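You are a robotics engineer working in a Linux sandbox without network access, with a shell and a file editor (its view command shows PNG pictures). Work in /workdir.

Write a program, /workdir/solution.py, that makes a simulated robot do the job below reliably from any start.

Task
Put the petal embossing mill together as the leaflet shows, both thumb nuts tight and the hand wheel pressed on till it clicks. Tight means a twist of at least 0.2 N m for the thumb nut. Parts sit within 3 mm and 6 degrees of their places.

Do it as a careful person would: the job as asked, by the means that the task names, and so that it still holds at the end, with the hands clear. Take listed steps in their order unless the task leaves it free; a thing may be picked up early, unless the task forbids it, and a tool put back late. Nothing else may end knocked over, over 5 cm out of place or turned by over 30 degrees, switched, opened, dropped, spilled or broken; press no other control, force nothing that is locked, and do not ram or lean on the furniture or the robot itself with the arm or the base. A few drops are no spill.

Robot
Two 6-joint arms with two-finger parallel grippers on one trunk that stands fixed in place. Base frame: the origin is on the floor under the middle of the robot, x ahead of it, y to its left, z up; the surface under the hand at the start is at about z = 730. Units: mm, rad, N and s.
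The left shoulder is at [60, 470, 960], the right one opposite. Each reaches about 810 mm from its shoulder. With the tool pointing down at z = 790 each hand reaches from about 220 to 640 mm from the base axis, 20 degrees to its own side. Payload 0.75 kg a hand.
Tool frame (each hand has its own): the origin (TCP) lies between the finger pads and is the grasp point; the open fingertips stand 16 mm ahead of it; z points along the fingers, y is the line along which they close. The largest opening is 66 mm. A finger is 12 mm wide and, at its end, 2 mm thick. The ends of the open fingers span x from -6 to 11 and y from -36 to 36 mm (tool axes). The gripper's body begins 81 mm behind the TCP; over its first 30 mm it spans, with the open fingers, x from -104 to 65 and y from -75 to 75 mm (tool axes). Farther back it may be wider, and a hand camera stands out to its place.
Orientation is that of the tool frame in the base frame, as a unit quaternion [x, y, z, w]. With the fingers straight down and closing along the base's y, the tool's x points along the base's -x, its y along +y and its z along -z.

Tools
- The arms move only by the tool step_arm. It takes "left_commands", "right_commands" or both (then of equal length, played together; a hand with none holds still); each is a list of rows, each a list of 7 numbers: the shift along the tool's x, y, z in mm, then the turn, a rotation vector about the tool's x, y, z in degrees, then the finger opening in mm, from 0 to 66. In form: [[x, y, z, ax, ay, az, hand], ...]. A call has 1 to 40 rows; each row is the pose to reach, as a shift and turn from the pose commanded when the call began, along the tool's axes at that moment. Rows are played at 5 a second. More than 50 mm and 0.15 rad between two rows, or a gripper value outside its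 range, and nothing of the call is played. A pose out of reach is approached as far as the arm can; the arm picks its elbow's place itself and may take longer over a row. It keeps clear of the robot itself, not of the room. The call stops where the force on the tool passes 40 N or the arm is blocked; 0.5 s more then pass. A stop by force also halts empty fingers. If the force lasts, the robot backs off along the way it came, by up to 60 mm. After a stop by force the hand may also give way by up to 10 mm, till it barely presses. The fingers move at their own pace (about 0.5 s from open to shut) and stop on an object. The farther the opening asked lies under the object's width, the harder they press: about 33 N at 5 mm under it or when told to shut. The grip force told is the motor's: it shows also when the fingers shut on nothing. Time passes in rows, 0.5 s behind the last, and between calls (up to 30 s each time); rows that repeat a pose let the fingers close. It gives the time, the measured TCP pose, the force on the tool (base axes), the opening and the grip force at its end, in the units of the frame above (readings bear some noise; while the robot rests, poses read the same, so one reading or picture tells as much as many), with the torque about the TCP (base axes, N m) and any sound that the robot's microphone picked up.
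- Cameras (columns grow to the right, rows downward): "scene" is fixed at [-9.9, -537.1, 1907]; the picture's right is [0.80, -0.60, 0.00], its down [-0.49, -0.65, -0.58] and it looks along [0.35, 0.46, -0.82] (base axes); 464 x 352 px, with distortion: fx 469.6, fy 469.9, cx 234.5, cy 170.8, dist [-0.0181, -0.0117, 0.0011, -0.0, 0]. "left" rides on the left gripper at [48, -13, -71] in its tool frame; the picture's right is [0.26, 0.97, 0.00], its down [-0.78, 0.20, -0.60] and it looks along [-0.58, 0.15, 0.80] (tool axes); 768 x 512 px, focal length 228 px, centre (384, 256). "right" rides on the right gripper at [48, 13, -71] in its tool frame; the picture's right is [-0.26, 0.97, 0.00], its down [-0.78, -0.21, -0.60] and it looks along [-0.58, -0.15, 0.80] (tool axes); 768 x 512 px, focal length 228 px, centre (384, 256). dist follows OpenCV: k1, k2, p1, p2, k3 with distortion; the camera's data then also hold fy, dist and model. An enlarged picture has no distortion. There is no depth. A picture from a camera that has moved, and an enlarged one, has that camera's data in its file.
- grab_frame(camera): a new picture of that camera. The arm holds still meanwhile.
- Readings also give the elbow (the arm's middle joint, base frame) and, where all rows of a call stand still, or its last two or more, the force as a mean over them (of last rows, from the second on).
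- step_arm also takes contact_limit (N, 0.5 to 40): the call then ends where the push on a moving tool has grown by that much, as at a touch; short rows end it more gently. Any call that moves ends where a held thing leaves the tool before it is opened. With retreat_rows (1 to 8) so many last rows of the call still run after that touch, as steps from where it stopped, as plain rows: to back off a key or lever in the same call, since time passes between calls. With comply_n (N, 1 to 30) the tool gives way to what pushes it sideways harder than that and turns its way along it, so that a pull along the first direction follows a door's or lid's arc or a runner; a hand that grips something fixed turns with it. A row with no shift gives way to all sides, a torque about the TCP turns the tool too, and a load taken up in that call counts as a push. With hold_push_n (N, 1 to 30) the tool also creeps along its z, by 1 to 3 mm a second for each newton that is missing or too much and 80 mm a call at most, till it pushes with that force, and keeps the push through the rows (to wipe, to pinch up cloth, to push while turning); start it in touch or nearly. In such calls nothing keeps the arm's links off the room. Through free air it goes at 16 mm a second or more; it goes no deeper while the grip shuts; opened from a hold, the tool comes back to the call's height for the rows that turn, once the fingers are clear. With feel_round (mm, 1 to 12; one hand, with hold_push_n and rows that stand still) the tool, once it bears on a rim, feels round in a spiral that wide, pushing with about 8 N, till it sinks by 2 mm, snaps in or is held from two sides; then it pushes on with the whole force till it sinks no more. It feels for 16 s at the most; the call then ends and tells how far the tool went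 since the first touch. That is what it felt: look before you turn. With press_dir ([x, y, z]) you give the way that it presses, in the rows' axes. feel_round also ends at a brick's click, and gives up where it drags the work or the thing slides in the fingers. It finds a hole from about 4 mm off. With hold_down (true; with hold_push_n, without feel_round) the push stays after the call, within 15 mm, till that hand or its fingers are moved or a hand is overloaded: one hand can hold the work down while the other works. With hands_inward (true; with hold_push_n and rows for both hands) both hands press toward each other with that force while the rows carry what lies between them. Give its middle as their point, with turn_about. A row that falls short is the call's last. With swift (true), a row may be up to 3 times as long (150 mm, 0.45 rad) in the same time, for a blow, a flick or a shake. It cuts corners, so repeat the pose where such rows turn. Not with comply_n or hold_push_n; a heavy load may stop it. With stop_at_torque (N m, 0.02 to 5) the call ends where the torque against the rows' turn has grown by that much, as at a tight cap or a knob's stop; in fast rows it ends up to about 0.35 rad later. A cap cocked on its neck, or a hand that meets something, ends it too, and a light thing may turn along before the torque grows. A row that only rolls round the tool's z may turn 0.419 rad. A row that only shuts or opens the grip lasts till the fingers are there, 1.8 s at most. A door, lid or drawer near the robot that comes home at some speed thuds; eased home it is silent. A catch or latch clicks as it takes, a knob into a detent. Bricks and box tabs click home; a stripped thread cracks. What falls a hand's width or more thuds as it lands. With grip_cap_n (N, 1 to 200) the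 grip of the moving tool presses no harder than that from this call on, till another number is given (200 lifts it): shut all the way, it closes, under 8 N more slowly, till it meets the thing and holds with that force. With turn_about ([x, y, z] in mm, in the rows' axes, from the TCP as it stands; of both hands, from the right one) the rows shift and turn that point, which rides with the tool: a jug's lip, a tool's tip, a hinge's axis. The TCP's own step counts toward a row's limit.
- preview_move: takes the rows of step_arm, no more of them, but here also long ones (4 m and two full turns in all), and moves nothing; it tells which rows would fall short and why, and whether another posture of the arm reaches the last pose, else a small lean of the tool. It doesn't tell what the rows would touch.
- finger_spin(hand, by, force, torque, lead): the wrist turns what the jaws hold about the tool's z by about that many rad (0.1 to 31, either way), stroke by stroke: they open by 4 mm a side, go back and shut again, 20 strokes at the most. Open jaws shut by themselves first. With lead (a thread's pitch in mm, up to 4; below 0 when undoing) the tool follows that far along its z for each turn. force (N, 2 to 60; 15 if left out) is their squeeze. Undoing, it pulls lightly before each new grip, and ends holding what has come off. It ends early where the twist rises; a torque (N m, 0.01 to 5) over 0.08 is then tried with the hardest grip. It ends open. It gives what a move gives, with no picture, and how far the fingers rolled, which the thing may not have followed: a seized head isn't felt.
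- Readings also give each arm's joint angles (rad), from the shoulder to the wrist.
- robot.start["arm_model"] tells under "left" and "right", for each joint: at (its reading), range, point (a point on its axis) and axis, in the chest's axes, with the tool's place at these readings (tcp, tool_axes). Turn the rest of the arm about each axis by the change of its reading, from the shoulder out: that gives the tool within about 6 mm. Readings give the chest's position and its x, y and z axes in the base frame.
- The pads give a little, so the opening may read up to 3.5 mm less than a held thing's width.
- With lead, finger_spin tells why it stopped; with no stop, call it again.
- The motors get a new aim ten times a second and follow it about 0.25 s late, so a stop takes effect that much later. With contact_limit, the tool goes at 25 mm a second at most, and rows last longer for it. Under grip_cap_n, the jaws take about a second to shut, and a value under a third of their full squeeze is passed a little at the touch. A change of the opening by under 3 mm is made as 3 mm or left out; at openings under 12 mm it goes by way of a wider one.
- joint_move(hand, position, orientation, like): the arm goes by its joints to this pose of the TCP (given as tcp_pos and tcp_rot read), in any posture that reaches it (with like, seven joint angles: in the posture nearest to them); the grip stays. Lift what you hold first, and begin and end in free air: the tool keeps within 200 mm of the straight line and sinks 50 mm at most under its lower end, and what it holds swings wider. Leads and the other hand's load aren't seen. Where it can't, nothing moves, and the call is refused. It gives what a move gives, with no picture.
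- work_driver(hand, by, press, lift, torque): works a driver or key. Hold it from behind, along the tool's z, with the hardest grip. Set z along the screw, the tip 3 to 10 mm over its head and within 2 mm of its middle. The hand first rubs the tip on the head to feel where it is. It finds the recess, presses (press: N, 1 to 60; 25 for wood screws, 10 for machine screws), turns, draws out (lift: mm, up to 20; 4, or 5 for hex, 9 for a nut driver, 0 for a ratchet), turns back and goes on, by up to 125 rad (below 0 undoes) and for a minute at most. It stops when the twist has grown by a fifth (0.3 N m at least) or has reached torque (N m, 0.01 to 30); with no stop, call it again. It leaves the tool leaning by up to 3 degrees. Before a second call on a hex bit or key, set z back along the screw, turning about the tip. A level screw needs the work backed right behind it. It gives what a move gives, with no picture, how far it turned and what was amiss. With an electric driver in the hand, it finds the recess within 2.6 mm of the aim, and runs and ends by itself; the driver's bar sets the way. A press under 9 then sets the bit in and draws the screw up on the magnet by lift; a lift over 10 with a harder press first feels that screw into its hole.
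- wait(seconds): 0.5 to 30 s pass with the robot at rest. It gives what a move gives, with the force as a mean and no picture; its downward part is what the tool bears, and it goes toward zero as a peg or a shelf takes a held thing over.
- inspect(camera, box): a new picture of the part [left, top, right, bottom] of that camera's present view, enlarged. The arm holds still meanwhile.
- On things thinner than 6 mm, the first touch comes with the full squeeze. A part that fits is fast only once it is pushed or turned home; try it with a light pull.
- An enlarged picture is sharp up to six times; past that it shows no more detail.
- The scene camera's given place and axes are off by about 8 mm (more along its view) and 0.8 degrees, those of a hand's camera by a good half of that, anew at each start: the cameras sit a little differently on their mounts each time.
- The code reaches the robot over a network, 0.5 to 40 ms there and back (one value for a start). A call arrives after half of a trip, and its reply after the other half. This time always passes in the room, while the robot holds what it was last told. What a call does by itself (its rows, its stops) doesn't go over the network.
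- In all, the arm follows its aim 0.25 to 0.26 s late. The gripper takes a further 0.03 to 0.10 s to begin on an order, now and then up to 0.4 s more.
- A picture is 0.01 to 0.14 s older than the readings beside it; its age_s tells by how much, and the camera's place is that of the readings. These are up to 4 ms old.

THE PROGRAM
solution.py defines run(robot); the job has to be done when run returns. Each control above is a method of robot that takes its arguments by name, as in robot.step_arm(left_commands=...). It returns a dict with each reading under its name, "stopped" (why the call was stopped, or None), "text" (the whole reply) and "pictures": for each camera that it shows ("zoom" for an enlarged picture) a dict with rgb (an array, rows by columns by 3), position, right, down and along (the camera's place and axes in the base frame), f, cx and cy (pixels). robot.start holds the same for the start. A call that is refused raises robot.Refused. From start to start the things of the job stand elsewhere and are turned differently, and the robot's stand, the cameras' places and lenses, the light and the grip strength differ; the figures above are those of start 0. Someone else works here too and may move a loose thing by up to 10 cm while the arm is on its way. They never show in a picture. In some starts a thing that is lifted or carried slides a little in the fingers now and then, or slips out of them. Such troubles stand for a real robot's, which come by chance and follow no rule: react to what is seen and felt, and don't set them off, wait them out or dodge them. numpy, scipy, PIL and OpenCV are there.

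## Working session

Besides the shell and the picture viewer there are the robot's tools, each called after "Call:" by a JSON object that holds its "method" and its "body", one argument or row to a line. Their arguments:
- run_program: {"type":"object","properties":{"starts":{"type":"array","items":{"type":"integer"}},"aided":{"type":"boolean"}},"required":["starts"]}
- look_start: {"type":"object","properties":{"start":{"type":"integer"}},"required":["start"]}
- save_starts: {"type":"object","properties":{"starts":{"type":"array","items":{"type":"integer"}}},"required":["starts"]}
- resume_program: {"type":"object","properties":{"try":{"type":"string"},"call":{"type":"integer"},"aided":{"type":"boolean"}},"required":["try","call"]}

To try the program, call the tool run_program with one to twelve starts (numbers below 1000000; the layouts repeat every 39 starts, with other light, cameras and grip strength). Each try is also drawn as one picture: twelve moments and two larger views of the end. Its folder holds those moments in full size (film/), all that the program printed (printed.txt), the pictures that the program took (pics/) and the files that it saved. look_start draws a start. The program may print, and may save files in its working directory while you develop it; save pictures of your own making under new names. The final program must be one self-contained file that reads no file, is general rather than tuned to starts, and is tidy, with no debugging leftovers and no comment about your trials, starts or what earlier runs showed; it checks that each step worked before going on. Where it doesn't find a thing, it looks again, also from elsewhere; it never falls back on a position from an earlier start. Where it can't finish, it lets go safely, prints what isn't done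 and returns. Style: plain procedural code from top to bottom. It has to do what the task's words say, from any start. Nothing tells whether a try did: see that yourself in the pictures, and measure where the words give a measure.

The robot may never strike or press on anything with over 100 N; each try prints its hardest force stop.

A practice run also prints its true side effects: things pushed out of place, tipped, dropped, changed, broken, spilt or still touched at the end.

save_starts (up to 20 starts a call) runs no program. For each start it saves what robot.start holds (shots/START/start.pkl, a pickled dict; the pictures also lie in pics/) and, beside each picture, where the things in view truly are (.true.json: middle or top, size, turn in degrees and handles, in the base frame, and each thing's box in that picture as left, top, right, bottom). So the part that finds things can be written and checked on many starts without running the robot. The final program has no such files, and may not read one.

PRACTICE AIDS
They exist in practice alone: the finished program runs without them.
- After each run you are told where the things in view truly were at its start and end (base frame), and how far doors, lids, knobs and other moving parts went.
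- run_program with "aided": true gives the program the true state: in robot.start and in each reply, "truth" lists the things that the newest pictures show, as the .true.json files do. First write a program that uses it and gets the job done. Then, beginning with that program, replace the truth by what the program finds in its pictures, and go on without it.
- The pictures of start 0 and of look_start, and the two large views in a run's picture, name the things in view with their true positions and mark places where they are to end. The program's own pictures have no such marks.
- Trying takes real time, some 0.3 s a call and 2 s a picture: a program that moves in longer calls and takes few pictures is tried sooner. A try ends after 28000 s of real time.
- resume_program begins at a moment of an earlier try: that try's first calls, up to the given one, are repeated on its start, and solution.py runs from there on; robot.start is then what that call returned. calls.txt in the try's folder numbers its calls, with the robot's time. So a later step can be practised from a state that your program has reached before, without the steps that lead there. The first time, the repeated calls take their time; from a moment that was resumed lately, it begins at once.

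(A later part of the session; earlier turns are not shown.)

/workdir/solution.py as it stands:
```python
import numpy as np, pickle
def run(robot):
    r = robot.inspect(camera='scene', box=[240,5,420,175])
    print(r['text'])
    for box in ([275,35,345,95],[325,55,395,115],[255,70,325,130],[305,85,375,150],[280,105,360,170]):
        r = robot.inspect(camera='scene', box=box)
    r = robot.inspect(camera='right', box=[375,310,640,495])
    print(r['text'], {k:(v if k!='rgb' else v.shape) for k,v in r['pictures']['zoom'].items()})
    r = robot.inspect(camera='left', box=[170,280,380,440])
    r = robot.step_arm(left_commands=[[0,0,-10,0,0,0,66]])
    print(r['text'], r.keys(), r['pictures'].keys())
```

```bash
cd /workdir; ls -R runs/002_start0; cat runs/002_start0/calls.txt; python3 -c "
import cv2,glob
for f in sorted(glob.glob('runs/002_start0/pics/*.png')): print(f, cv2.imread(f).shape)"
```

```text
runs/002_start0:
calls.txt
film
film.png
pics
printed.txt
solution.py

runs/002_start0/film:
00_0s.png
01_0s.png
02_0s.png
03_0s.png
04_0s.png
05_0s.png
06_1s.png
07_1s.png
08_1s.png
09_1s.png
10_1s.png
11_1s.png

runs/002_start0/pics:
000_left.json
000_left.png
000_right.json
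000_right.png
000_scene.json
000_scene.png
001_zoom.json
001_zoom.png
002_zoom.json
002_zoom.png
003_zoom.json
003_zoom.png
004_zoom.json
004_zoom.png
005_zoom.json
005_zoom.png
006_zoom.json
006_zoom.png
007_zoom.json
007_zoom.png
008_zoom.json
008_zoom.png
1 0.0 s inspect
2 0.1 s inspect
3 0.1 s inspect
4 0.1 s inspect
5 0.1 s inspect
6 0.1 s inspect
7 0.1 s inspect
8 0.2 s inspect
9 0.9 s step_arm
runs/002_start0/pics/000_left.png (512, 768, 3)
runs/002_start0/pics/000_right.png (512, 768, 3)
runs/002_start0/pics/000_scene.png (352, 464, 3)
runs/002_start0/pics/001_zoom.png (354, 464, 3)
runs/002_start0/pics/002_zoom.png (354, 464, 3)
runs/002_start0/pics/003_zoom.png (354, 464, 3)
runs/002_start0/pics/004_zoom.png (354, 464, 3)
runs/002_start0/pics/005_zoom.png (354, 464, 3)
runs/002_start0/pics/006_zoom.png (354, 464, 3)
runs/002_start0/pics/007_zoom.png (512, 768, 3)
runs/002_start0/pics/008_zoom.png (512, 768, 3)
```

```bash
cd /workdir; python3 -c "
import cv2,numpy as np
p='runs/002_start0/pics/'
a=[cv2.imread(p+f'00{i}_zoom.png') for i in range(1,7)]
cv2.imwrite('/tmp/a.png',np.vstack([np.hstack(a[:3]),np.hstack(a[3:])]))
b=[cv2.rotate(cv2.imread(p+f'00{i}_zoom.png'),cv2.ROTATE_180) for i in (7,8)]
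cv2.imwrite('/tmp/b.png',np.hstack(b))"
```

```text
(no output)
```

View /tmp/a.png

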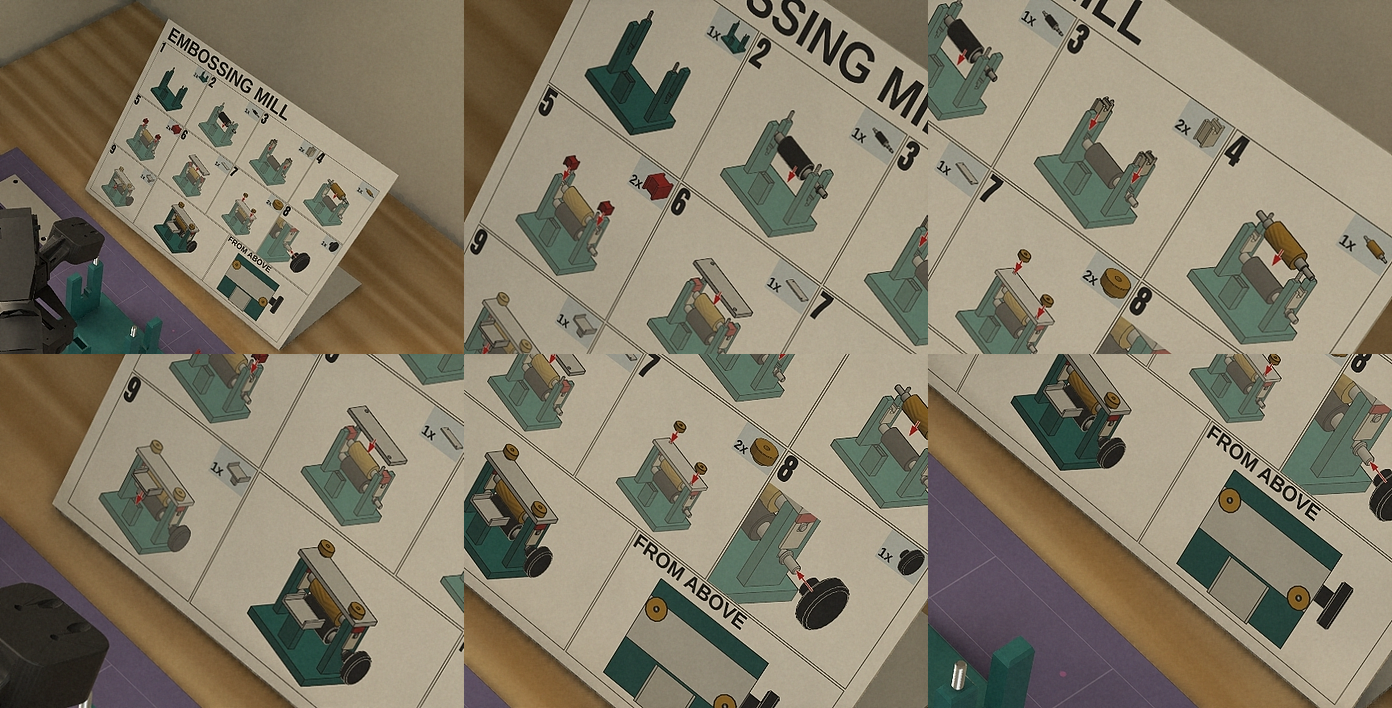

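View /tmp/b.png

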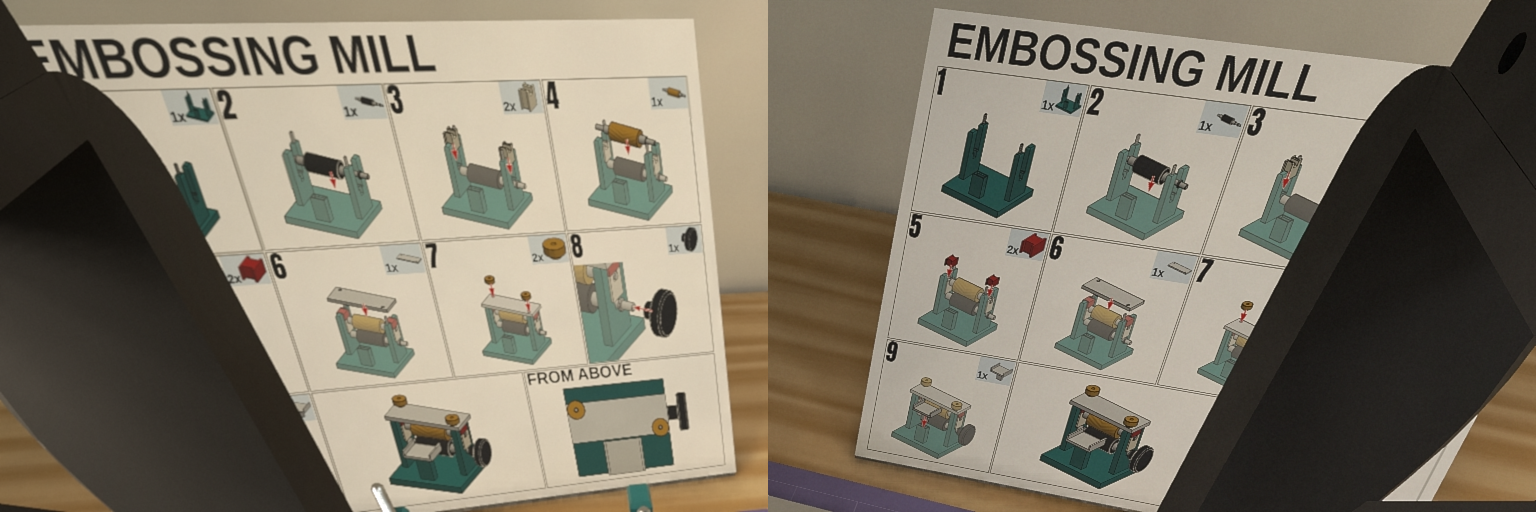

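View /workdir/runs/002_start0/film.png

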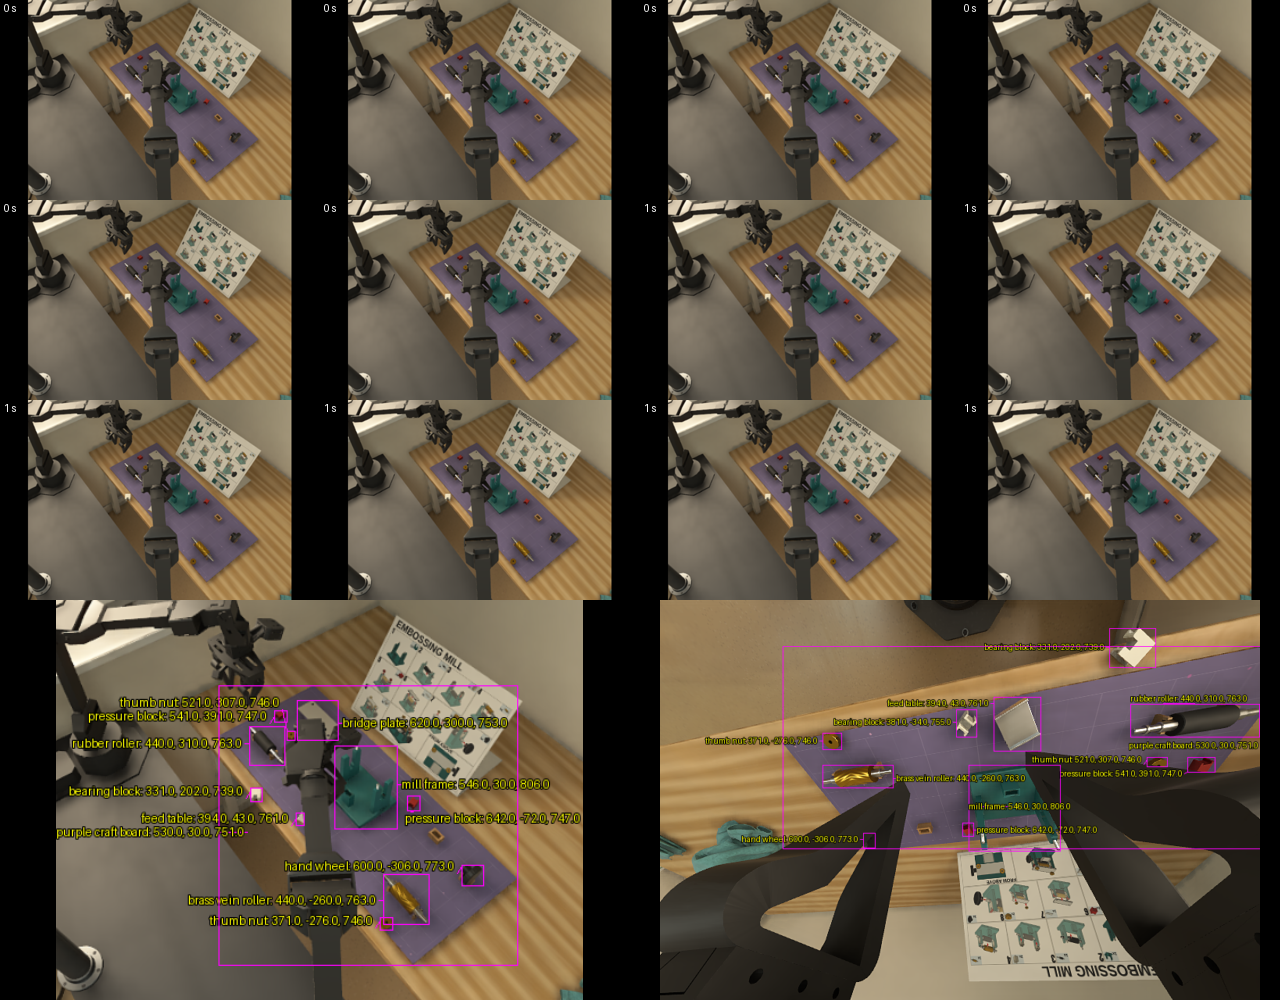

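```bash
cd /workdir; python3 - <<'E'
import json,glob,pickle
import numpy as np
for s in range(20):
    th={}
    for c in ['scene','left','right']:
        for t in json.load(open(f'shots/{s}/pics/000_{c}.true.json'))['things']:
            th[(t['name'],tuple(t['centre']))]=t
    b=[t for t in th.values() if 'board' in t['name']][0]
    d=pickle.load(open(f'shots/{s}/start.pkl','rb'))
    print('---',s,'board',b['centre'],b['yaw'],'n',len(th),'L',d['left_tcp_pos'],'R',d['right_tcp_pos'],d['chest position'],d['arm_model']['left']['point'][1])
    o=''
    for k in sorted(th):
        t=th[k]; c=np.array(t['centre'])-b['centre']
        if t['name'] in('bearing block','pressure block','feed table','thumb nut'):
            o+=f" {t['name'][:2]}({c[0]:.0f},{c[1]:.0f},{t['foot_top_z'][0]:.0f})y{t['yaw']:.0f}"+(f" T{t['tilt']}" if t['tilt'] else '')
        elif 'roller' in t['name']: o+=f" {t['name'][:2]} y{t['yaw']:.0f}"
        elif 'leaf' in t['name']: o+=f" lf({c[0]:.0f},{c[1]:.0f})"
    print(o)
E
```

```text
--- 0 board [530.0, 30.0, 751.0] -90.0 n 13 L [351.5, 228.1, 1079.9] R [352.6, -33.6, 993.7] [-0.0, -0.1, 960.2] [60.0, 470.0, 0.0]
 be(-199,172,730)y-74 T90 be(-149,-64,739)y42 br y-170 fe(-136,13,739)y-158 pr(11,361,739)y-86 pr(112,-102,739)y106 ru y104 th(-159,-306,739)y-31 th(-9,277,739)y137
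--- 1 board [480.0, 80.0, 751.0] -90.0 n 13 L [398.7, 370.6, 1060.2] R [353.8, -17.7, 967.4] [0.1, -0.0, 960.2] [60.0, 470.0, 0.0]
 be(-191,-65,730)y122 T90 be(-131,60,739)y-121 br y177 fe(119,-208,739)y30 pr(-152,218,739)y21 pr(106,-389,739)y21 ru y126 th(-88,-141,739)y126 th(-18,123,739)y-171
--- 2 board [380.0, 30.0, 751.0] -90.0 n 14 L [317.5, 157.0, 1030.7] R [402.2, -114.8, 969.2] [0.1, 0.1, 959.8] [60.0, 470.0, 0.0]
 be(85,-396,739)y74 be(192,-17,730)y-97 T90 br y178 lf(327,49) fe(117,-230,739)y-56 pr(-156,-130,739)y74 pr(125,-37,739)y-61 ru y138 th(-24,170,739)y78 th(119,-83,739)y109
--- 3 board [480.0, 30.0, 751.0] -90.0 n 13 L [334.5, 115.5, 1010.1] R [271.4, -101.7, 1062.4] [-0.1, 0.0, 960.1] [60.0, 470.0, 0.0]
 be(-184,7,730)y-57 T21 be(60,-398,739)y-18 br y173 fe(-3,-285,739)y9 pr(-43,374,739)y-14 pr(143,-110,739)y99 ru y125 th(-15,114,739)y-178 th(5,-193,739)y176
--- 4 board [380.0, 180.0, 751.0] -90.0 n 14 L [362.5, 435.4, 1058.4] R [288.7, 18.0, 967.8] [0.0, 0.1, 959.9] [60.0, 470.0, 0.0]
 be(-93,11,739)y-123 be(146,57,739)y0 br y179 lf(319,-83) fe(125,-239,739)y178 pr(-190,-5,730)y139 T90 pr(-30,-294,739)y93 ru y140 th(-14,116,739)y-71 th(145,-6,739)y-45
--- 5 board [430.0, 30.0, 751.0] -90.0 n 13 L [353.1, 224.3, 1014.4] R [325.0, -140.3, 1011.3] [0.3, 0.1, 959.7] [60.0, 470.0, 0.0]
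 be(39,-382,739)y-41 be(51,111,739)y158 br y176 fe(100,-153,739)y-107 pr(-48,148,739)y-36 pr(124,-1,739)y45 ru y136 th(-29,-368,739)y-80 th(99,162,739)y54
--- 6 board [430.0, 30.0, 751.0] -90.0 n 14 L [375.2, 184.7, 1010.2] R [395.5, -135.2, 968.8] [0.0, -0.0, 960.2] [60.0, 470.0, 0.0]
 be(-85,-73,739)y105 be(166,-224,739)y-19 br y166 lf(342,1) fe(150,-295,739)y-75 pr(-132,71,739)y-39 pr(50,-128,739)y-179 ru y126 th(-80,-393,739)y24 th(-39,-112,739)y-8
--- 7 board [430.0, 30.0, 751.0] -90.0 n 14 L [351.8, 373.3, 1084.7] R [351.9, -38.6, 1014.9] [0.3, 0.2, 960.0] [60.0, 470.0, 0.0]
 be(11,350,739)y-82 be(14,-130,739)y45 br y-173 lf(312,-51) fe(-94,4,739)y-9 pr(-38,205,739)y-61 pr(134,-324,739)y-130 ru y124 th(-150,349,739)y40 th(148,-227,739)y38
--- 8 board [380.0, 30.0, 751.0] -90.0 n 14 L [377.7, 179.3, 994.2] R [335.1, -115.2, 1026.7] [-0.1, 0.1, 960.0] [60.0, 470.0, 0.0]
 be(129,-317,739)y-52 be(161,259,739)y149 br y-180 lf(331,-1) fe(107,-124,739)y-171 pr(-139,-150,739)y28 pr(-50,107,739)y-84 ru y138 th(-84,14,739)y155 th(133,51,739)y58
--- 9 board [430.0, 30.0, 751.0] -90.0 n 13 L [325.6, 303.5, 1077.2] R [287.0, -36.6, 1057.8] [0.1, -0.0, 959.9] [60.0, 470.0, 0.0]
 be(-152,1,739)y55 be(60,155,739)y-168 br y179 fe(112,-156,739)y126 pr(-83,24,739)y105 pr(156,132,739)y-1 ru y133 th(-137,161,739)y139 th(145,-268,739)y-167
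--- 10 board [380.0, 30.0, 751.0] -90.0 n 14 L [358.1, 216.9, 1061.7] R [327.1, -135.8, 1042.4] [0.0, -0.0, 960.0] [60.0, 470.0, 0.0]
 be(-85,54,739)y-170 be(191,-321,730)y138 T90 br y-176 lf(320,82) fe(61,-125,739)y-23 pr(-36,298,739)y4 pr(136,-72,739)y94 ru y127 th(-128,-21,739)y-39 th(28,161,739)y59
--- 11 board [480.0, 130.0, 751.0] -90.0 n 13 L [379.4, 254.2, 1035.7] R [343.1, -85.5, 968.6] [0.0, 0.0, 959.8] [60.0, 470.0, 0.0]
 be(2,318,739)y30 be(141,-382,739)y-113 br y173 fe(-133,-64,739)y-89 pr(-97,75,739)y-120 pr(69,-284,739)y-118 ru y117 th(-51,-151,739)y168 th(31,-114,739)y-104
--- 12 board [380.0, 80.0, 751.0] -90.0 n 14 L [402.1, 318.0, 1044.5] R [286.3, -44.7, 1048.4] [0.1, -0.0, 960.0] [60.0, 470.0, 0.0]
 be(-107,-147,739)y160 be(-43,309,739)y-23 br y172 lf(309,-23) fe(-9,-331,739)y-162 pr(-121,8,739)y27 pr(-89,-47,739)y128 ru y113 th(-164,102,739)y155 th(36,-127,739)y151
--- 13 board [480.0, 30.0, 751.0] -90.0 n 12 L [362.7, 320.4, 1039.9] R [288.9, -25.7, 1039.9] [0.2, -0.1, 959.9] [60.0, 470.0, 0.0]
 be(-24,188,739)y-58 br y-166 fe(-167,-216,739)y-162 pr(59,-151,739)y41 pr(116,161,739)y-130 ru y114 th(-96,135,739)y-24 th(29,296,739)y115
--- 14 board [480.0, 30.0, 751.0] -90.0 n 13 L [354.1, 222.6, 1022.1] R [285.7, -49.1, 1058.7] [0.1, 0.1, 960.2] [60.0, 470.0, 0.0]
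 be(-113,119,739)y18 be(-38,295,739)y72 br y180 fe(128,47,739)y79 pr(-188,-256,730)y-37 T90 pr(-140,64,739)y47 ru y126 th(-139,-177,739)y127 th(28,-165,739)y-147
--- 15 board [430.0, 30.0, 751.0] -90.0 n 13 L [379.1, 257.1, 1012.7] R [341.0, -94.9, 1030.0] [-0.1, 0.1, 960.2] [60.0, 470.0, 0.0]
 be(-146,-61,739)y119 be(187,252,730)y-71 T23 br y175 fe(166,-330,739)y-132 pr(-129,32,739)y-170 pr(20,349,739)y-18 ru y139 th(6,-314,739)y71 th(159,102,739)y110
--- 16 board [380.0, 130.0, 751.0] -90.0 n 13 L [360.4, 452.0, 999.0] R [288.2, 24.8, 996.8] [-0.1, -0.0, 960.0] [60.0, 470.0, 0.0]
 be(-50,125,739)y-35 be(-5,217,739)y66 br y178 fe(151,-324,739)y-51 pr(-180,-56,730)y-125 T22 pr(156,-4,739)y81 ru y137 th(-12,331,739)y124 th(48,-293,739)y180
--- 17 board [430.0, 30.0, 751.0] -90.0 n 13 L [374.2, 300.7, 1004.0] R [278.5, -80.8, 1057.5] [-0.1, -0.2, 960.1] [60.0, 470.0, 0.0]
 be(-83,88,739)y-11 be(-55,-115,739)y142 br y-156 fe(-141,24,739)y-102 pr(-157,-167,739)y-7 pr(-42,122,739)y40 ru y100 th(-144,-103,739)y50 th(-12,234,739)y103
--- 18 board [480.0, 80.0, 751.0] -90.0 n 13 L [413.0, 285.6, 1045.6] R [349.3, -55.3, 1002.7] [0.0, -0.0, 959.8] [60.0, 470.0, 0.0]
 be(-151,38,739)y142 be(46,-101,739)y76 br y179 fe(149,-23,739)y71 pr(-140,-30,739)y-54 pr(20,-285,739)y-168 ru y127 th(-181,157,723)y111 T42 th(-136,-99,739)y47
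--- 19 board [480.0, 180.0, 751.0] -90.0 n 13 L [347.1, 461.7, 1024.2] R [286.9, 39.7, 967.3] [-0.2, -0.1, 960.0] [60.0, 470.0, 0.0]
 be(-121,51,739)y23 be(103,117,739)y128 br y175 fe(161,-345,739)y-94 pr(-178,-37,730)y98 T26 pr(27,244,739)y-77 ru y119 th(-168,-242,739)y-17 th(-144,253,739)y-84
```

```bash
mkdir -p /workdir/dev; cd /workdir
cat > dev/kin.py <<'E'
import numpy as np
from scipy.spatial.transform import Rotation as Rot
def unit(v):
    v=np.asarray(v,float); return v/np.linalg.norm(v)
def pose(R,p):
    T=np.eye(4); T[:3,:3]=R; T[:3,3]=p; return T
def rv(v): return Rot.from_rotvec(np.asarray(v,float)).as_matrix()
def inv(T): return pose(T[:3,:3].T,-T[:3,:3].T@T[:3,3])
def tcp(r,h): return pose(Rot.from_quat(r[h+'_tcp_rot']).as_matrix(),r[h+'_tcp_pos'])
def campose(p):
    R=np.array([p['right'],p['down'],p['along']],float).T
    u,_,vt=np.linalg.svd(R); return pose(u@vt,p['position'])
E
python3 - <<'E'
import sys; sys.path.insert(0,'dev')
from kin import *
import pickle
np.set_printoptions(precision=4,suppress=True)
def fk(q,h):
    s=1 if h=='left' else -1
    R=rv([0,0,-s*q[0]]); p=np.array([60,470*s,960.])
    R=R@rv([0,q[1]+0.1974,0]); p=p+R@[0,0,305.9]
    R=R@rv([0,q[3]-0.1974,0]); p=p+R@[0,0,300]
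    R=R@rv([0,0,-s*q[4]])@rv([0,q[5],0])@rv([0,0,-s*q[6]]); p=p+R@[0,0,199.7]
    return pose(R,p)
for s in range(6):
    d=pickle.load(open(f'shots/{s}/start.pkl','rb'))
    for h in ('left','right'):
        T=tcp(d,h); C=campose(d['pictures'][h]); M=inv(T)@C
        m=d['arm_model'][h]
        F=fk(m['at'],h); E=inv(T)@F
        print(s,h,M[:3,3],Rot.from_matrix(M[:3,:3]).as_rotvec(degrees=True),d['pictures'][h]['f'],d['pictures'][h]['cx'],'fk',E[:3,3],Rot.from_matrix(E[:3,:3]).as_rotvec(degrees=True))
        P=np.array(m['point']); print('    ',np.linalg.norm(P[3]-P[1]),np.linalg.norm(P[5]-P[3]),np.linalg.norm(P[5]-m['tcp']), np.array(m['at']))
    print({k:v for k,v in d['pictures']['scene'].items() if k!='rgb'})
E
```

```text
0 left [ 47.6677 -12.7323 -70.8251] [-31.212  -23.9438  72.5189] 227.7 384.0 fk [-0.2384 -0.2027  0.1334] [-0.0761  0.0598  0.073 ]
     305.88038511810464 299.9887164544693 199.71627374853557 [ 0.6934  0.0765  0.      1.4111 -0.0014  1.667   0.692 ]
0 right [ 47.9367  13.6482 -70.4869] [-25.6556 -33.4556 100.8128] 227.7 384.0 fk [0.2565 0.3019 0.308 ] [ 0.0598  0.0431 -0.0258]
     305.8525298244237 299.9807660500919 199.72333363931216 [0.9809 0.6552 0.     0.8095 0.     1.6926 0.9784]
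{'position': array([  -9.9, -537.1, 1907. ]), 'right': array([ 0.7966, -0.6045,  0.    ]), 'down': array([-0.4946, -0.6517, -0.5751]), 'along': array([ 0.3477,  0.4581, -0.8181]), 'f': 469.6, 'cx': 234.5, 'cy': 170.8, 'fy': 469.9, 'dist': array([-0.0181, -0.0117,  0.0011, -0.    ,  0.    ]), 'model': 'radial', 'age_s': 0.036}
1 left [ 47.6463 -12.4661 -71.2968] [-31.0441 -23.9056  72.4194] 227.7 384.0 fk [-0.3771  0.0901 -0.2073] [ 0.0928  0.1139 -0.0144]
     305.89033982785395 299.97748248826946 199.81106075490413 [ 0.2857 -0.015   0.      1.5882 -0.0014  1.5792  0.284 ]
1 right [ 47.8361  13.1095 -70.3092] [-25.7338 -33.2928 100.8996] 227.7 384.0 fk [0.1552 0.2631 0.4553] [-0.0362  0.0157 -0.0141]
     305.8806793506252 300.01456631303756 199.8238724477133 [ 0.9954  0.7226  0.      0.7772 -0.0003  1.6575  0.9931]
{'position': array([ 352.1, -674.1, 1464.9]), 'right': array([ 0.9863, -0.1648,  0.    ]), 'down': array([-0.1091, -0.6531, -0.7494]), 'along': array([ 0.1235,  0.7391, -0.6621]), 'f': 378.5, 'cx': 234.5, 'cy': 170.8, 'fy': 378.7, 'dist': array([-0.0181, -0.0117,  0.0011, -0.    ,  0.    ]), 'model': 'radial', 'age_s': 0.034}
2 left [ 48.3242 -12.2344 -70.6115] [-31.2373 -24.0177  72.4394] 227.7 384.0 fk [-0.0863 -0.2593  0.1608] [-0.0407  0.0405  0.0709]
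     305.7960758414012 300.09856714086453 199.71234313381837 [ 0.8828  0.1641  0.      1.4598 -0.0003  1.5287  0.8816]
2 right [ 48.9096  13.3309 -70.3189] [-25.807  -33.4819 100.7902] 227.7 384.0 fk [-0.0942  0.1691  0.4026] [-0.0122 -0.0133 -0.0198]
     305.8343505886806 299.9857329940876 199.71126658253408 [0.8041 0.5011 0.     1.1558 0.0002 1.4957 0.7997]
{'position': array([-230.9, -414.1, 1485.7]), 'right': array([ 0.6679, -0.7443,  0.    ]), 'down': array([-0.4934, -0.4427, -0.7487]), 'along': array([ 0.5573,  0.5001, -0.6629]), 'f': 403.7, 'cx': 234.5, 'cy': 170.8, 'fy': 404.0, 'dist': array([-0.0181, -0.0117,  0.0011, -0.    ,  0.    ]), 'model': 'radial', 'age_s': 0.038}
3 left [ 47.9273 -12.2878 -71.1402] [-31.0841 -23.7994  72.5354] 227.7 384.0 fk [-0.3374 -0.3987  0.0037] [-0.0656  0.1385  0.1109]
     305.8287265774751 300.0620269211018 199.81851766040103 [ 0.9119  0.3229  0.      1.3001 -0.0002  1.5326  0.91  ]
3 right [ 48.5108  12.9883 -70.3464] [-25.6356 -33.4471 100.7684] 227.7 384.0 fk [-0.1402  0.0811  0.1458] [ 0.0533 -0.0626 -0.013 ]
     305.8256692954337 300.0466297094504 199.71634885506998 [1.0493 0.2356 0.     1.2542 0.0005 1.6647 1.0451]
{'position': array([-516.7, -973.7, 1916.2]), 'right': array([ 0.7335, -0.6797,  0.    ]), 'down': array([-0.4081, -0.4404, -0.7997]), 'along': array([ 0.5435,  0.5866, -0.6004]), 'f': 469.6, 'cx': 234.5, 'cy': 170.8, 'fy': 469.9, 'dist': array([-0.0181, -0.0117,  0.0011, -0.    ,  0.    ]), 'model': 'radial', 'age_s': 0.106}
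4 left [ 47.7258 -12.9581 -70.841 ] [-31.0204 -24.0298  72.447 ] 227.7 384.0 fk [-0.5015 -0.1726 -0.0409] [0.0411 0.1205 0.0803]
     305.86568947824145 299.96698151629954 199.80663152157888 [ 0.1145 -0.1754  0.      1.7719 -0.0003  1.5533  0.1131]
4 right [ 47.5569  12.1491 -70.4606] [-25.5663 -33.4295 100.7962] 227.7 384.0 fk [0.0378 0.159  0.3302] [ 0.0147  0.1336 -0.0082]
     305.8669155041127 299.9974833227772 199.7180262269783 [1.1325 0.718  0.     0.7836 0.0005 1.6537 1.1304]
{'position': array([ -82.5, -706.4, 1663.7]), 'right': array([ 0.8767, -0.481 ,  0.    ]), 'down': array([-0.3092, -0.5637, -0.7659]), 'along': array([ 0.3684,  0.6715, -0.643 ]), 'f': 469.6, 'cx': 234.5, 'cy': 170.8, 'fy': 469.9, 'dist': array([-0.0181, -0.0117,  0.0011, -0.    ,  0.    ]), 'model': 'radial', 'age_s': 0.115}
5 left [ 48.426  -12.474  -70.8868] [-31.0551 -23.9178  72.4246] 227.7 384.0 fk [-0.2206 -0.1647  0.0954] [-0.0418  0.1163  0.0701]
     305.82120593575587 299.98968315593794 199.8106353525758 [0.6976 0.0923 0.     1.6094 0.     1.4504 0.6964]
5 right [ 48.8382  12.4924 -70.3394] [-25.7055 -33.4602 100.6899] 227.7 384.0 fk [-0.1359  0.3025  0.1645] [-0.007  -0.0286 -0.0669]
     305.8377674519613 300.0084498809992 199.71394543196024 [ 0.8941  0.2309  0.      1.4315 -0.0003  1.4916  0.891 ]
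{'position': array([ 203.4, -195.5, 1747.3]), 'right': array([ 0.808 , -0.5891,  0.    ]), 'down': array([-0.5564, -0.7631, -0.3289]), 'along': array([ 0.1938,  0.2658, -0.9444]), 'f': 374.9, 'cx': 234.5, 'cy': 170.8, 'fy': 375.2, 'dist': array([-0.0181, -0.0117,  0.0011, -0.    ,  0.    ]), 'model': 'radial', 'age_s': 0.104}
```

```bash
cd /workdir; cat >> dev/kin.py <<'E'
SIDE={'left':1,'right':-1}
LO=np.array([-3.054,-1.815,0.035,-3.054,-1.832,-3.054]); HI=np.array([3.054,1.221,3.106,3.054,2.199,3.054])
def fk(q,h):
    s=SIDE[h]
    R=rv([0,0,-s*q[0]]); p=np.array([60,470*s,960.])
    R=R@rv([0,q[1]+0.1974,0]); p=p+R@[0,0,305.9]
    R=R@rv([0,q[2]-0.1974,0]); p=p+R@[0,0,300]
    R=R@rv([0,0,-s*q[3]])@rv([0,q[4],0])@rv([0,0,-s*q[5]]); p=p+R@[0,0,199.7]
    return pose(R,p)
def ik(T,h):
    s=SIDE[h]
    w=T[:3,3]-199.7*T[:3,2]-[60,470*s,960]
    d=np.linalg.norm(w); c=(d*d-305.9**2-300**2)/(2*305.9*300)
    if abs(c)>1: return None
    bend=np.arccos(c); az=np.arctan2(w[1],w[0])
    lean=np.arctan2(np.hypot(w[0],w[1]),w[2])-np.arctan2(300*np.sin(bend),305.9+300*c)
    M=(rv([0,0,az])@rv([0,lean+bend,0])).T@T[:3,:3]
    a,b,c=np.arctan2(M[1,2],M[0,2]),np.arccos(np.clip(M[2,2],-1,1)),np.arctan2(M[2,1],-M[2,0])
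    q=np.array([-s*az,lean-0.1974,bend+0.1974,-s*a,b,-s*c])
    return q if (q>LO).all() and (q<HI).all() else None
MOUNT={'left':pose(rv(np.radians([-31.1,-23.93,72.47])),[48,-12.6,-70.8]),'right':pose(rv(np.radians([-25.68,-33.43,100.8])),[48.2,12.9,-70.4])}
def down(yaw,tilt=0,roll=0):
    return rv([0,0,np.radians(yaw)])@rv([0,np.pi-np.radians(tilt),0])@rv([0,0,np.radians(roll)])
E
cat > dev/explore1.py <<'E'
import pickle, cv2
def seven(q): return [q[0],q[1],0,q[2],q[3],q[4],q[5]]
def go(robot,h,T):
    q=ik(T,h)
    return robot.joint_move(hand=h,position=T[:3,3].tolist(),orientation=Rot.from_matrix(T[:3,:3]).as_quat().tolist(),like=[float(v) for v in seven(q)])
def view_pose(h,target,az,el,dist,up=12):
    # camera placed at azimuth az, elevation el from target
    best=None
    d=-np.array([np.cos(np.radians(el))*np.cos(np.radians(az)),np.cos(np.radians(el))*np.sin(np.radians(az)),np.sin(np.radians(el))])
    c=np.array(target)-dist*d
    for roll in range(0,360,10):
        x=unit(np.cross(d,[0,0,1.])); y=np.cross(d,x)
        R=np.c_[x,y,d]@rv([0,0,np.radians(roll)])@rv([-np.radians(up),0,0])
        T=pose(R,c)@inv(MOUNT[h]); q=ik(T,h)
        if q is None or q[2]<0.4: continue
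        pts=np.array([[0,36,16],[0,-36,16],[-50,75,-81],[-50,-75,-81],[65,75,-81],[65,-75,-81],[0,0,-200]])@T[:3,:3].T+T[:3,3]
        if pts[:,2].min()<800: continue
        cost=abs(q[3])+0.5*abs(q[5])+abs(q[4]-1.3)+2*(1+T[2,2])
        if best is None or cost<best[0]: best=(cost,T)
    return None if best is None else best[1]
DATA=[]
def shot(robot,h,target,size,tag):
    r=robot.grab_frame(camera=h); p=r['pictures'][h]
    C=campose(p); x=inv(C)@np.r_[target,1]; u=384+p['f']*x[0]/x[2]; v=256+p['f']*x[1]/x[2]
    w=max(64,size*p['f']/x[2]*0.75)
    box=[int(max(0,u-w)),int(max(0,v-w/1.5)),int(min(768,u+w)),int(min(512,v+w/1.5))]
    z=robot.inspect(camera=h,box=box)
    DATA.append(dict(tag=tag,h=h,full=p,zoom=z['pictures']['zoom'],box=box))
    print(tag,box,z['pictures']['zoom']['f'])
def run(robot):
    F=[396,30,815]
    L=[('left','frame',F,230,[(180,45,260),(135,40,260),(90,35,260),(150,85,260),(100,65,230)]),
       ('left','rubber',[290,311,763],150,[(138,85,200),(48,45,200),(228,45,200),(138,40,220)]),
       ('left','bridge',[470,300,753],160,[(180,85,200),(180,40,220),(90,40,220)]),
       ('left','bearing',[541,289,755],50,[(180,85,170),(149,40,190),(239,45,190),(100,45,190)]),
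       ('left','press',[330,137,747],50,[(90,85,170),(96,40,190),(186,45,190)]),
       ('left','park',None,0,[]),
       ('right','frame',F,230,[(-135,40,260),(-90,35,260),(-100,65,230),(-45,55,260)]),
       ('right','nut',[296,44,746],50,[(-90,85,170),(-110,40,190)]),
       ('right','feed',[487,-94,761],90,[(-90,85,190),(-171,40,190),(-81,30,190),(-130,35,190)]),
       ('right','wheel',[450,-306,773],90,[(-90,85,190),(180,35,190),(-90,35,190),(90,45,190),(135,40,190)]),
       ('right','brass',[290,-260,763],150,[(180,85,200),(-90,45,200),(90,45,200),(180,45,220)])]
    r=go(robot,'right',pose(down(20),[300,-330,1000]))
    for h,name,c,size,views in L:
        if c is None:
            go(robot,h,pose(down(-20),[300,400,1000])); continue
        for az,el,dist in views:
            T=view_pose(h,c,az,el,dist)
            if T is None: print('no pose',name,az,el); continue
            try:
                A=tcp(r,h)
                if np.linalg.norm(A[:3,3]-T[:3,3])>30:
                    for X in (A,T):
                        Y=X.copy(); Y[2,3]=max(Y[2,3],960)
                        if ik(Y,h) is not None: r=go(robot,h,Y)
                r=go(robot,h,T)
            except robot.Refused as e:
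                print('refused',name,az,el,e); continue
            E=inv(T)@tcp(r,h)
            print(name,az,el,r['stopped'],'t',r['time_s'],np.round(tcp(r,h)[:3,3]-T[:3,3],1),np.round(Rot.from_matrix(E[:3,:3]).as_rotvec(degrees=True),1))
            shot(robot,h,c,size,f'{name}_{h}_{az}_{el}')
    pickle.dump(DATA,open('data.pkl','wb'))
E
cat dev/kin.py dev/explore1.py > solution.py
```

```text
(no output)
```

Call:
{"method": "run_program", "body": {
  "starts": [8]
}}

```text
start 8: the program ran to its end; ended at 150 s after 188 calls; force stops 0; side effects: none; picture: runs/003_start8/film.png
truly, at the start (base frame, mm): rubber roller middle [290.0, 311.0, 763.0], turned 138.0 degrees; brass vein roller middle [290.0, -260.0, 763.0], turned -180.0 degrees; bearing block middle [541.0, 289.0, 755.0], turned 149.0 degrees; pressure block middle [330.0, 137.0, 747.0], turned -84.0 degrees; bearing block middle [509.0, -287.0, 755.0], turned -52.0 degrees; pressure block middle [241.0, -120.0, 747.0], turned 28.0 degrees; bridge plate middle [470.0, 300.0, 753.0], turned -90.0 degrees; feed table middle [487.0, -94.0, 761.0], turned -171.0 degrees; thumb nut middle [296.0, 44.0, 746.0], turned 155.0 degrees; thumb nut middle [513.0, 81.0, 746.0], turned 58.0 degrees; hand wheel middle [450.0, -306.0, 773.0], turned 90.0 degrees; mill frame middle [396.0, 30.0, 806.0], turned -90.0 degrees; purple craft board middle [380.0, 30.0, 751.0], turned -90.0 degrees; embossing mill leaflet middle [711.0, 29.0, 863.0], turned -85.0 degrees
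truly, at the end (base frame, mm): rubber roller middle [290.0, 311.0, 763.0], turned 138.0 degrees; brass vein roller middle [290.0, -260.0, 763.0], turned -180.0 degrees; bearing block middle [541.0, 289.0, 755.0], turned 149.0 degrees; pressure block middle [330.0, 137.0, 747.0], turned -84.0 degrees; bearing block middle [509.0, -287.0, 755.0], turned -52.0 degrees; bridge plate middle [470.0, 300.0, 753.0], turned -90.0 degrees; feed table middle [487.0, -94.0, 761.0], turned -171.0 degrees; thumb nut middle [513.0, 81.0, 746.0], turned 58.0 degrees; hand wheel middle [450.0, -306.0, 773.0], turned 90.0 degrees; mill frame middle [396.0, 30.0, 806.0], turned -90.0 degrees; purple craft board middle [380.0, 30.0, 751.0], turned -90.0 degrees
149_40 [321, 164, 449, 250] 1355.5
bearing 239 45 None t 58.6 [-0.3  1.1 -1.6] [-0.4  0.3  0.3]
bearing_left_239_45 [319, 165, 447, 250] 1366.1
bearing 100 45 None t 63.2 [-1.  -0.5 -1.1] [ 0.3  0.4 -0.1]
bearing_left_100_45 [320, 166, 448, 252] 1355.5
press 90 85 None t 66.9 [ 0.5  1.2 -0.3] [ 0.4  0.2 -0.5]
press_left_90_85 [318, 164, 446, 250] 1355.5
press 96 40 None t 70.7 [ 0.3 -0.3  1. ] [0.2 0.  0.2]
press_left_96_40 [320, 163, 448, 248] 1366.1
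press 186 45 None t 75.0 [ 0.4  1.  -0. ] [-0.2  0.3 -0.1]
press_left_186_45 [318, 164, 446, 250] 1355.5
frame -135 40 None t 79.7 [ 0.6 -1.   0.3] [0.1 0.3 0.1]
frame_right_-135_40 [231, 105, 539, 310] 567.7
frame -90 35 None t 82.9 [-1.   0.  -0.5] [-0.1  0.4 -0.2]
frame_right_-90_35 [229, 106, 538, 312] 565.9
frame -100 65 None t 86.1 [ 0.4 -1.3 -4.8] [-0.4  0.6 -0.2]
frame_right_-100_65 [206, 94, 560, 330] 494.0
frame -45 55 None t 89.4 [ -1.9  -0.8 -22.5] [-2.3 -1.4  0.7]
frame_right_-45_55 [208, 106, 539, 326] 528.3
nut -90 85 None t 94.4 [ 0.7 -1.9 -2.6] [0.6 0.2 0.4]
nut_right_-90_85 [322, 162, 450, 247] 1366.1
nut -110 40 None t 98.6 [ 0.8 -0.7 -0.2] [0.  0.4 0.1]
nut_right_-110_40 [321, 165, 449, 251] 1355.5
feed -90 85 None t 102.7 [-1.5 -0.  -1.9] [0.5 0.  0.1]
feed_right_-90_85 [302, 152, 470, 264] 1040.8
feed -171 40 None t 106.6 [ 0.  -1.3 -0.7] [0.1 0.3 0.3]
feed_right_-171_40 [302, 154, 467, 264] 1059.7
feed -81 30 None t 110.7 [-1.  -0.6 -1.8] [-0.4  0.4  0.1]
feed_right_-81_30 [300, 155, 466, 266] 1050.2
feed -130 35 None t 114.6 [ 0.4 -0.5  0.1] [-0.4  0.5  0.2]
feed_right_-130_35 [301, 153, 466, 263] 1059.7
wheel -90 85 None t 118.8 [-0.4  1.2 -0.2] [-0.1  0.2  0. ]
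wheel_right_-90_85 [298, 151, 464, 261] 1053.4
wheel 180 35 None t 122.7 [ 0.7 -0.1  1.6] [0.1 0.3 0.2]
wheel_right_180_35 [302, 150, 468, 260] 1053.4
wheel -90 35 None t 127.0 [-0.4 -0.3 -0.1] [-0.4  0.4  0.2]
wheel_right_-90_35 [300, 153, 466, 263] 1053.4
wheel 90 45 None t 132.1 [ 0.2 -0.1 -0.3] [ 0.4  0.1 -0.2]
wheel_right_90_45 [301, 153, 466, 263] 1059.7
wheel 135 40 None t 135.6 [0.1 0.2 0.7] [0.1 0.5 0.1]
wheel_right_135_40 [301, 153, 466, 262] 1059.7
brass 180 85 None t 138.9 [-0.4  1.1  1.4] [ 0.1  0.1 -0.1]
brass_right_180_85 [252, 120, 512, 293] 672.5
brass -90 45 None t 142.5 [ 1.  -0.1  1.7] [-0.2  0.3 -0.1]
brass_right_-90_45 [253, 118, 514, 292] 670.0
brass 90 45 None t 147.5 [ 0.3 -0.1  0.8] [ 0.2  0.1 -0.1]
brass_right_90_45 [253, 120, 514, 294] 670.0
refused brass 180 45 it found no way there; nothing moved
```

```bash
cd /workdir; ls runs; cat runs/*start8/printed.txt; ls runs/*start8
```

```text
002_start0
003_start8
frame 180 45 None t 4.4 [ 0.1  0.9 -1.8] [-0.1  0.6  0. ]
frame_left_180_45 [228, 106, 537, 312] 565.9
frame 135 40 None t 7.4 [-1.2  0.2 -2.2] [-0.1  0.6  0. ]
frame_left_135_40 [229, 107, 538, 313] 565.9
frame 90 35 None t 10.6 [-0.8 -0.3 -0.5] [ 0.4  0.5 -0.1]
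frame_left_90_35 [230, 107, 538, 312] 567.7
frame 150 85 None t 14.7 [-1.1  3.7 -8.2] [-0.9 -0.  -0.3]
frame_left_150_85 [219, 97, 538, 310] 547.3
frame 100 65 None t 18.5 [ 0.6  1.4 -2.8] [ 0.6  0.2 -0.4]
frame_left_100_65 [208, 93, 559, 327] 498.2
rubber 138 85 None t 21.9 [ 0.1 -0.2  1.1] [-0.1  0.1  0. ]
rubber_left_138_85 [252, 119, 513, 293] 670.0
rubber 48 45 None t 25.9 [ 0.4 -0.4  1. ] [ 0.3  0.2 -0.1]
rubber_left_48_45 [254, 120, 514, 294] 670.0
rubber 228 45 None t 30.8 [ 0.2 -0.3  0.7] [0.1 0.2 0.1]
rubber_left_228_45 [253, 118, 515, 293] 666.1
rubber 138 40 None t 35.1 [ 1.  -0.   1.9] [-0.2 -0.2  0. ]
rubber_left_138_40 [264, 125, 502, 283] 734.7
bridge 180 85 None t 39.9 [-0.6 -0.6 -0.7] [ 0.   0.4 -0.1]
bridge_left_180_85 [244, 114, 524, 301] 623.4
bridge 180 40 None t 43.8 [0.9 0.4 0.9] [-0.3  0.  -0.3]
bridge_left_180_40 [255, 120, 509, 290] 685.7
bridge 90 40 None t 48.1 [-0.6 -0.2 -0.2] [0.5 0.2 0. ]
bridge_left_90_40 [258, 123, 512, 293] 685.7
bearing 180 85 None t 50.9 [-2.9  2.1 -7.1] [0.3 0.8 0.3]
bearing_left_180_85 [317, 171, 445, 256] 1366.1
bearing 149 40 None t 54.2 [-0.5 -0.7  0.1] [ 0.2  0.2 -0.2]
bearing_left_149_40 [321, 164, 449, 250] 1355.5
bearing 239 45 None t 58.6 [-0.3  1.1 -1.6] [-0.4  0.3  0.3]
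bearing_left_239_45 [319, 165, 447, 250] 1366.1
bearing 100 45 None t 63.2 [-1.  -0.5 -1.1] [ 0.3  0.4 -0.1]
bearing_left_100_45 [320, 166, 448, 252] 1355.5
press 90 85 None t 66.9 [ 0.5  1.2 -0.3] [ 0.4  0.2 -0.5]
press_left_90_85 [318, 164, 446, 250] 1355.5
press 96 40 None t 70.7 [ 0.3 -0.3  1. ] [0.2 0.  0.2]
press_left_96_40 [320, 163, 448, 248] 1366.1
press 186 45 None t 75.0 [ 0.4  1.  -0. ] [-0.2  0.3 -0.1]
press_left_186_45 [318, 164, 446, 250] 1355.5
frame -135 40 None t 79.7 [ 0.6 -1.   0.3] [0.1 0.3 0.1]
frame_right_-135_40 [231, 105, 539, 310] 567.7
frame -90 35 None t 82.9 [-1.   0.  -0.5] [-0.1  0.4 -0.2]
frame_right_-90_35 [229, 106, 538, 312] 565.9
frame -100 65 None t 86.1 [ 0.4 -1.3 -4.8] [-0.4  0.6 -0.2]
frame_right_-100_65 [206, 94, 560, 330] 494.0
frame -45 55 None t 89.4 [ -1.9  -0.8 -22.5] [-2.3 -1.4  0.7]
frame_right_-45_55 [208, 106, 539, 326] 528.3
nut -90 85 None t 94.4 [ 0.7 -1.9 -2.6] [0.6 0.2 0.4]
nut_right_-90_85 [322, 162, 450, 247] 1366.1
nut -110 40 None t 98.6 [ 0.8 -0.7 -0.2] [0.  0.4 0.1]
nut_right_-110_40 [321, 165, 449, 251] 1355.5
feed -90 85 None t 102.7 [-1.5 -0.  -1.9] [0.5 0.  0.1]
feed_right_-90_85 [302, 152, 470, 264] 1040.8
feed -171 40 None t 106.6 [ 0.  -1.3 -0.7] [0.1 0.3 0.3]
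feed_right_-171_40 [302, 154, 467, 264] 1059.7
feed -81 30 None t 110.7 [-1.  -0.6 -1.8] [-0.4  0.4  0.1]
feed_right_-81_30 [300, 155, 466, 266] 1050.2
feed -130 35 None t 114.6 [ 0.4 -0.5  0.1] [-0.4  0.5  0.2]
feed_right_-130_35 [301, 153, 466, 263] 1059.7
wheel -90 85 None t 118.8 [-0.4  1.2 -0.2] [-0.1  0.2  0. ]
wheel_right_-90_85 [298, 151, 464, 261] 1053.4
wheel 180 35 None t 122.7 [ 0.7 -0.1  1.6] [0.1 0.3 0.2]
wheel_right_180_35 [302, 150, 468, 260] 1053.4
wheel -90 35 None t 127.0 [-0.4 -0.3 -0.1] [-0.4  0.4  0.2]
wheel_right_-90_35 [300, 153, 466, 263] 1053.4
wheel 90 45 None t 132.1 [ 0.2 -0.1 -0.3] [ 0.4  0.1 -0.2]
wheel_right_90_45 [301, 153, 466, 263] 1059.7
wheel 135 40 None t 135.6 [0.1 0.2 0.7] [0.1 0.5 0.1]
wheel_right_135_40 [301, 153, 466, 262] 1059.7
brass 180 85 None t 138.9 [-0.4  1.1  1.4] [ 0.1  0.1 -0.1]
brass_right_180_85 [252, 120, 512, 293] 672.5
brass -90 45 None t 142.5 [ 1.  -0.1  1.7] [-0.2  0.3 -0.1]
brass_right_-90_45 [253, 118, 514, 292] 670.0
brass 90 45 None t 147.5 [ 0.3 -0.1  0.8] [ 0.2  0.1 -0.1]
brass_right_90_45 [253, 120, 514, 294] 670.0
refused brass 180 45 it found no way there; nothing moved
calls.txt
data.pkl
film
film.png
pics
printed.txt
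solution.py
```

```bash
cd /workdir; cat > dev/mont.py <<'E'
import cv2,numpy as np
def mont(ims,cols,fn,w=None):
    if w: ims=[cv2.resize(i,(w,int(w*i.shape[0]/i.shape[1])),interpolation=cv2.INTER_AREA) for i in ims]
    H=max(i.shape[0] for i in ims); W=max(i.shape[1] for i in ims)
    rows=(len(ims)+cols-1)//cols
    M=np.zeros((H*rows,W*cols,3),np.uint8)
    for k,i in enumerate(ims): M[k//cols*H:k//cols*H+i.shape[0],k%cols*W:k%cols*W+i.shape[1]]=i
    cv2.imwrite(fn,M)
def bgr(p,tag=None,g=0.75):
    im=(255*(p['rgb'][:,:,::-1]/255.)**g).astype(np.uint8).copy()
    if tag: cv2.putText(im,tag,(5,20),0,0.6,(0,255,255),1,cv2.LINE_AA)
    return im
E
python3 - <<'E'
import sys; sys.path.insert(0,'dev')
from mont import *
import pickle
D=pickle.load(open('runs/003_start8/data.pkl','rb'))
mont([bgr(d['zoom'],d['tag']) for d in D if d['tag'].startswith('frame')][:8],2,'/tmp/a.png')
E
```

```text
(no output)
```

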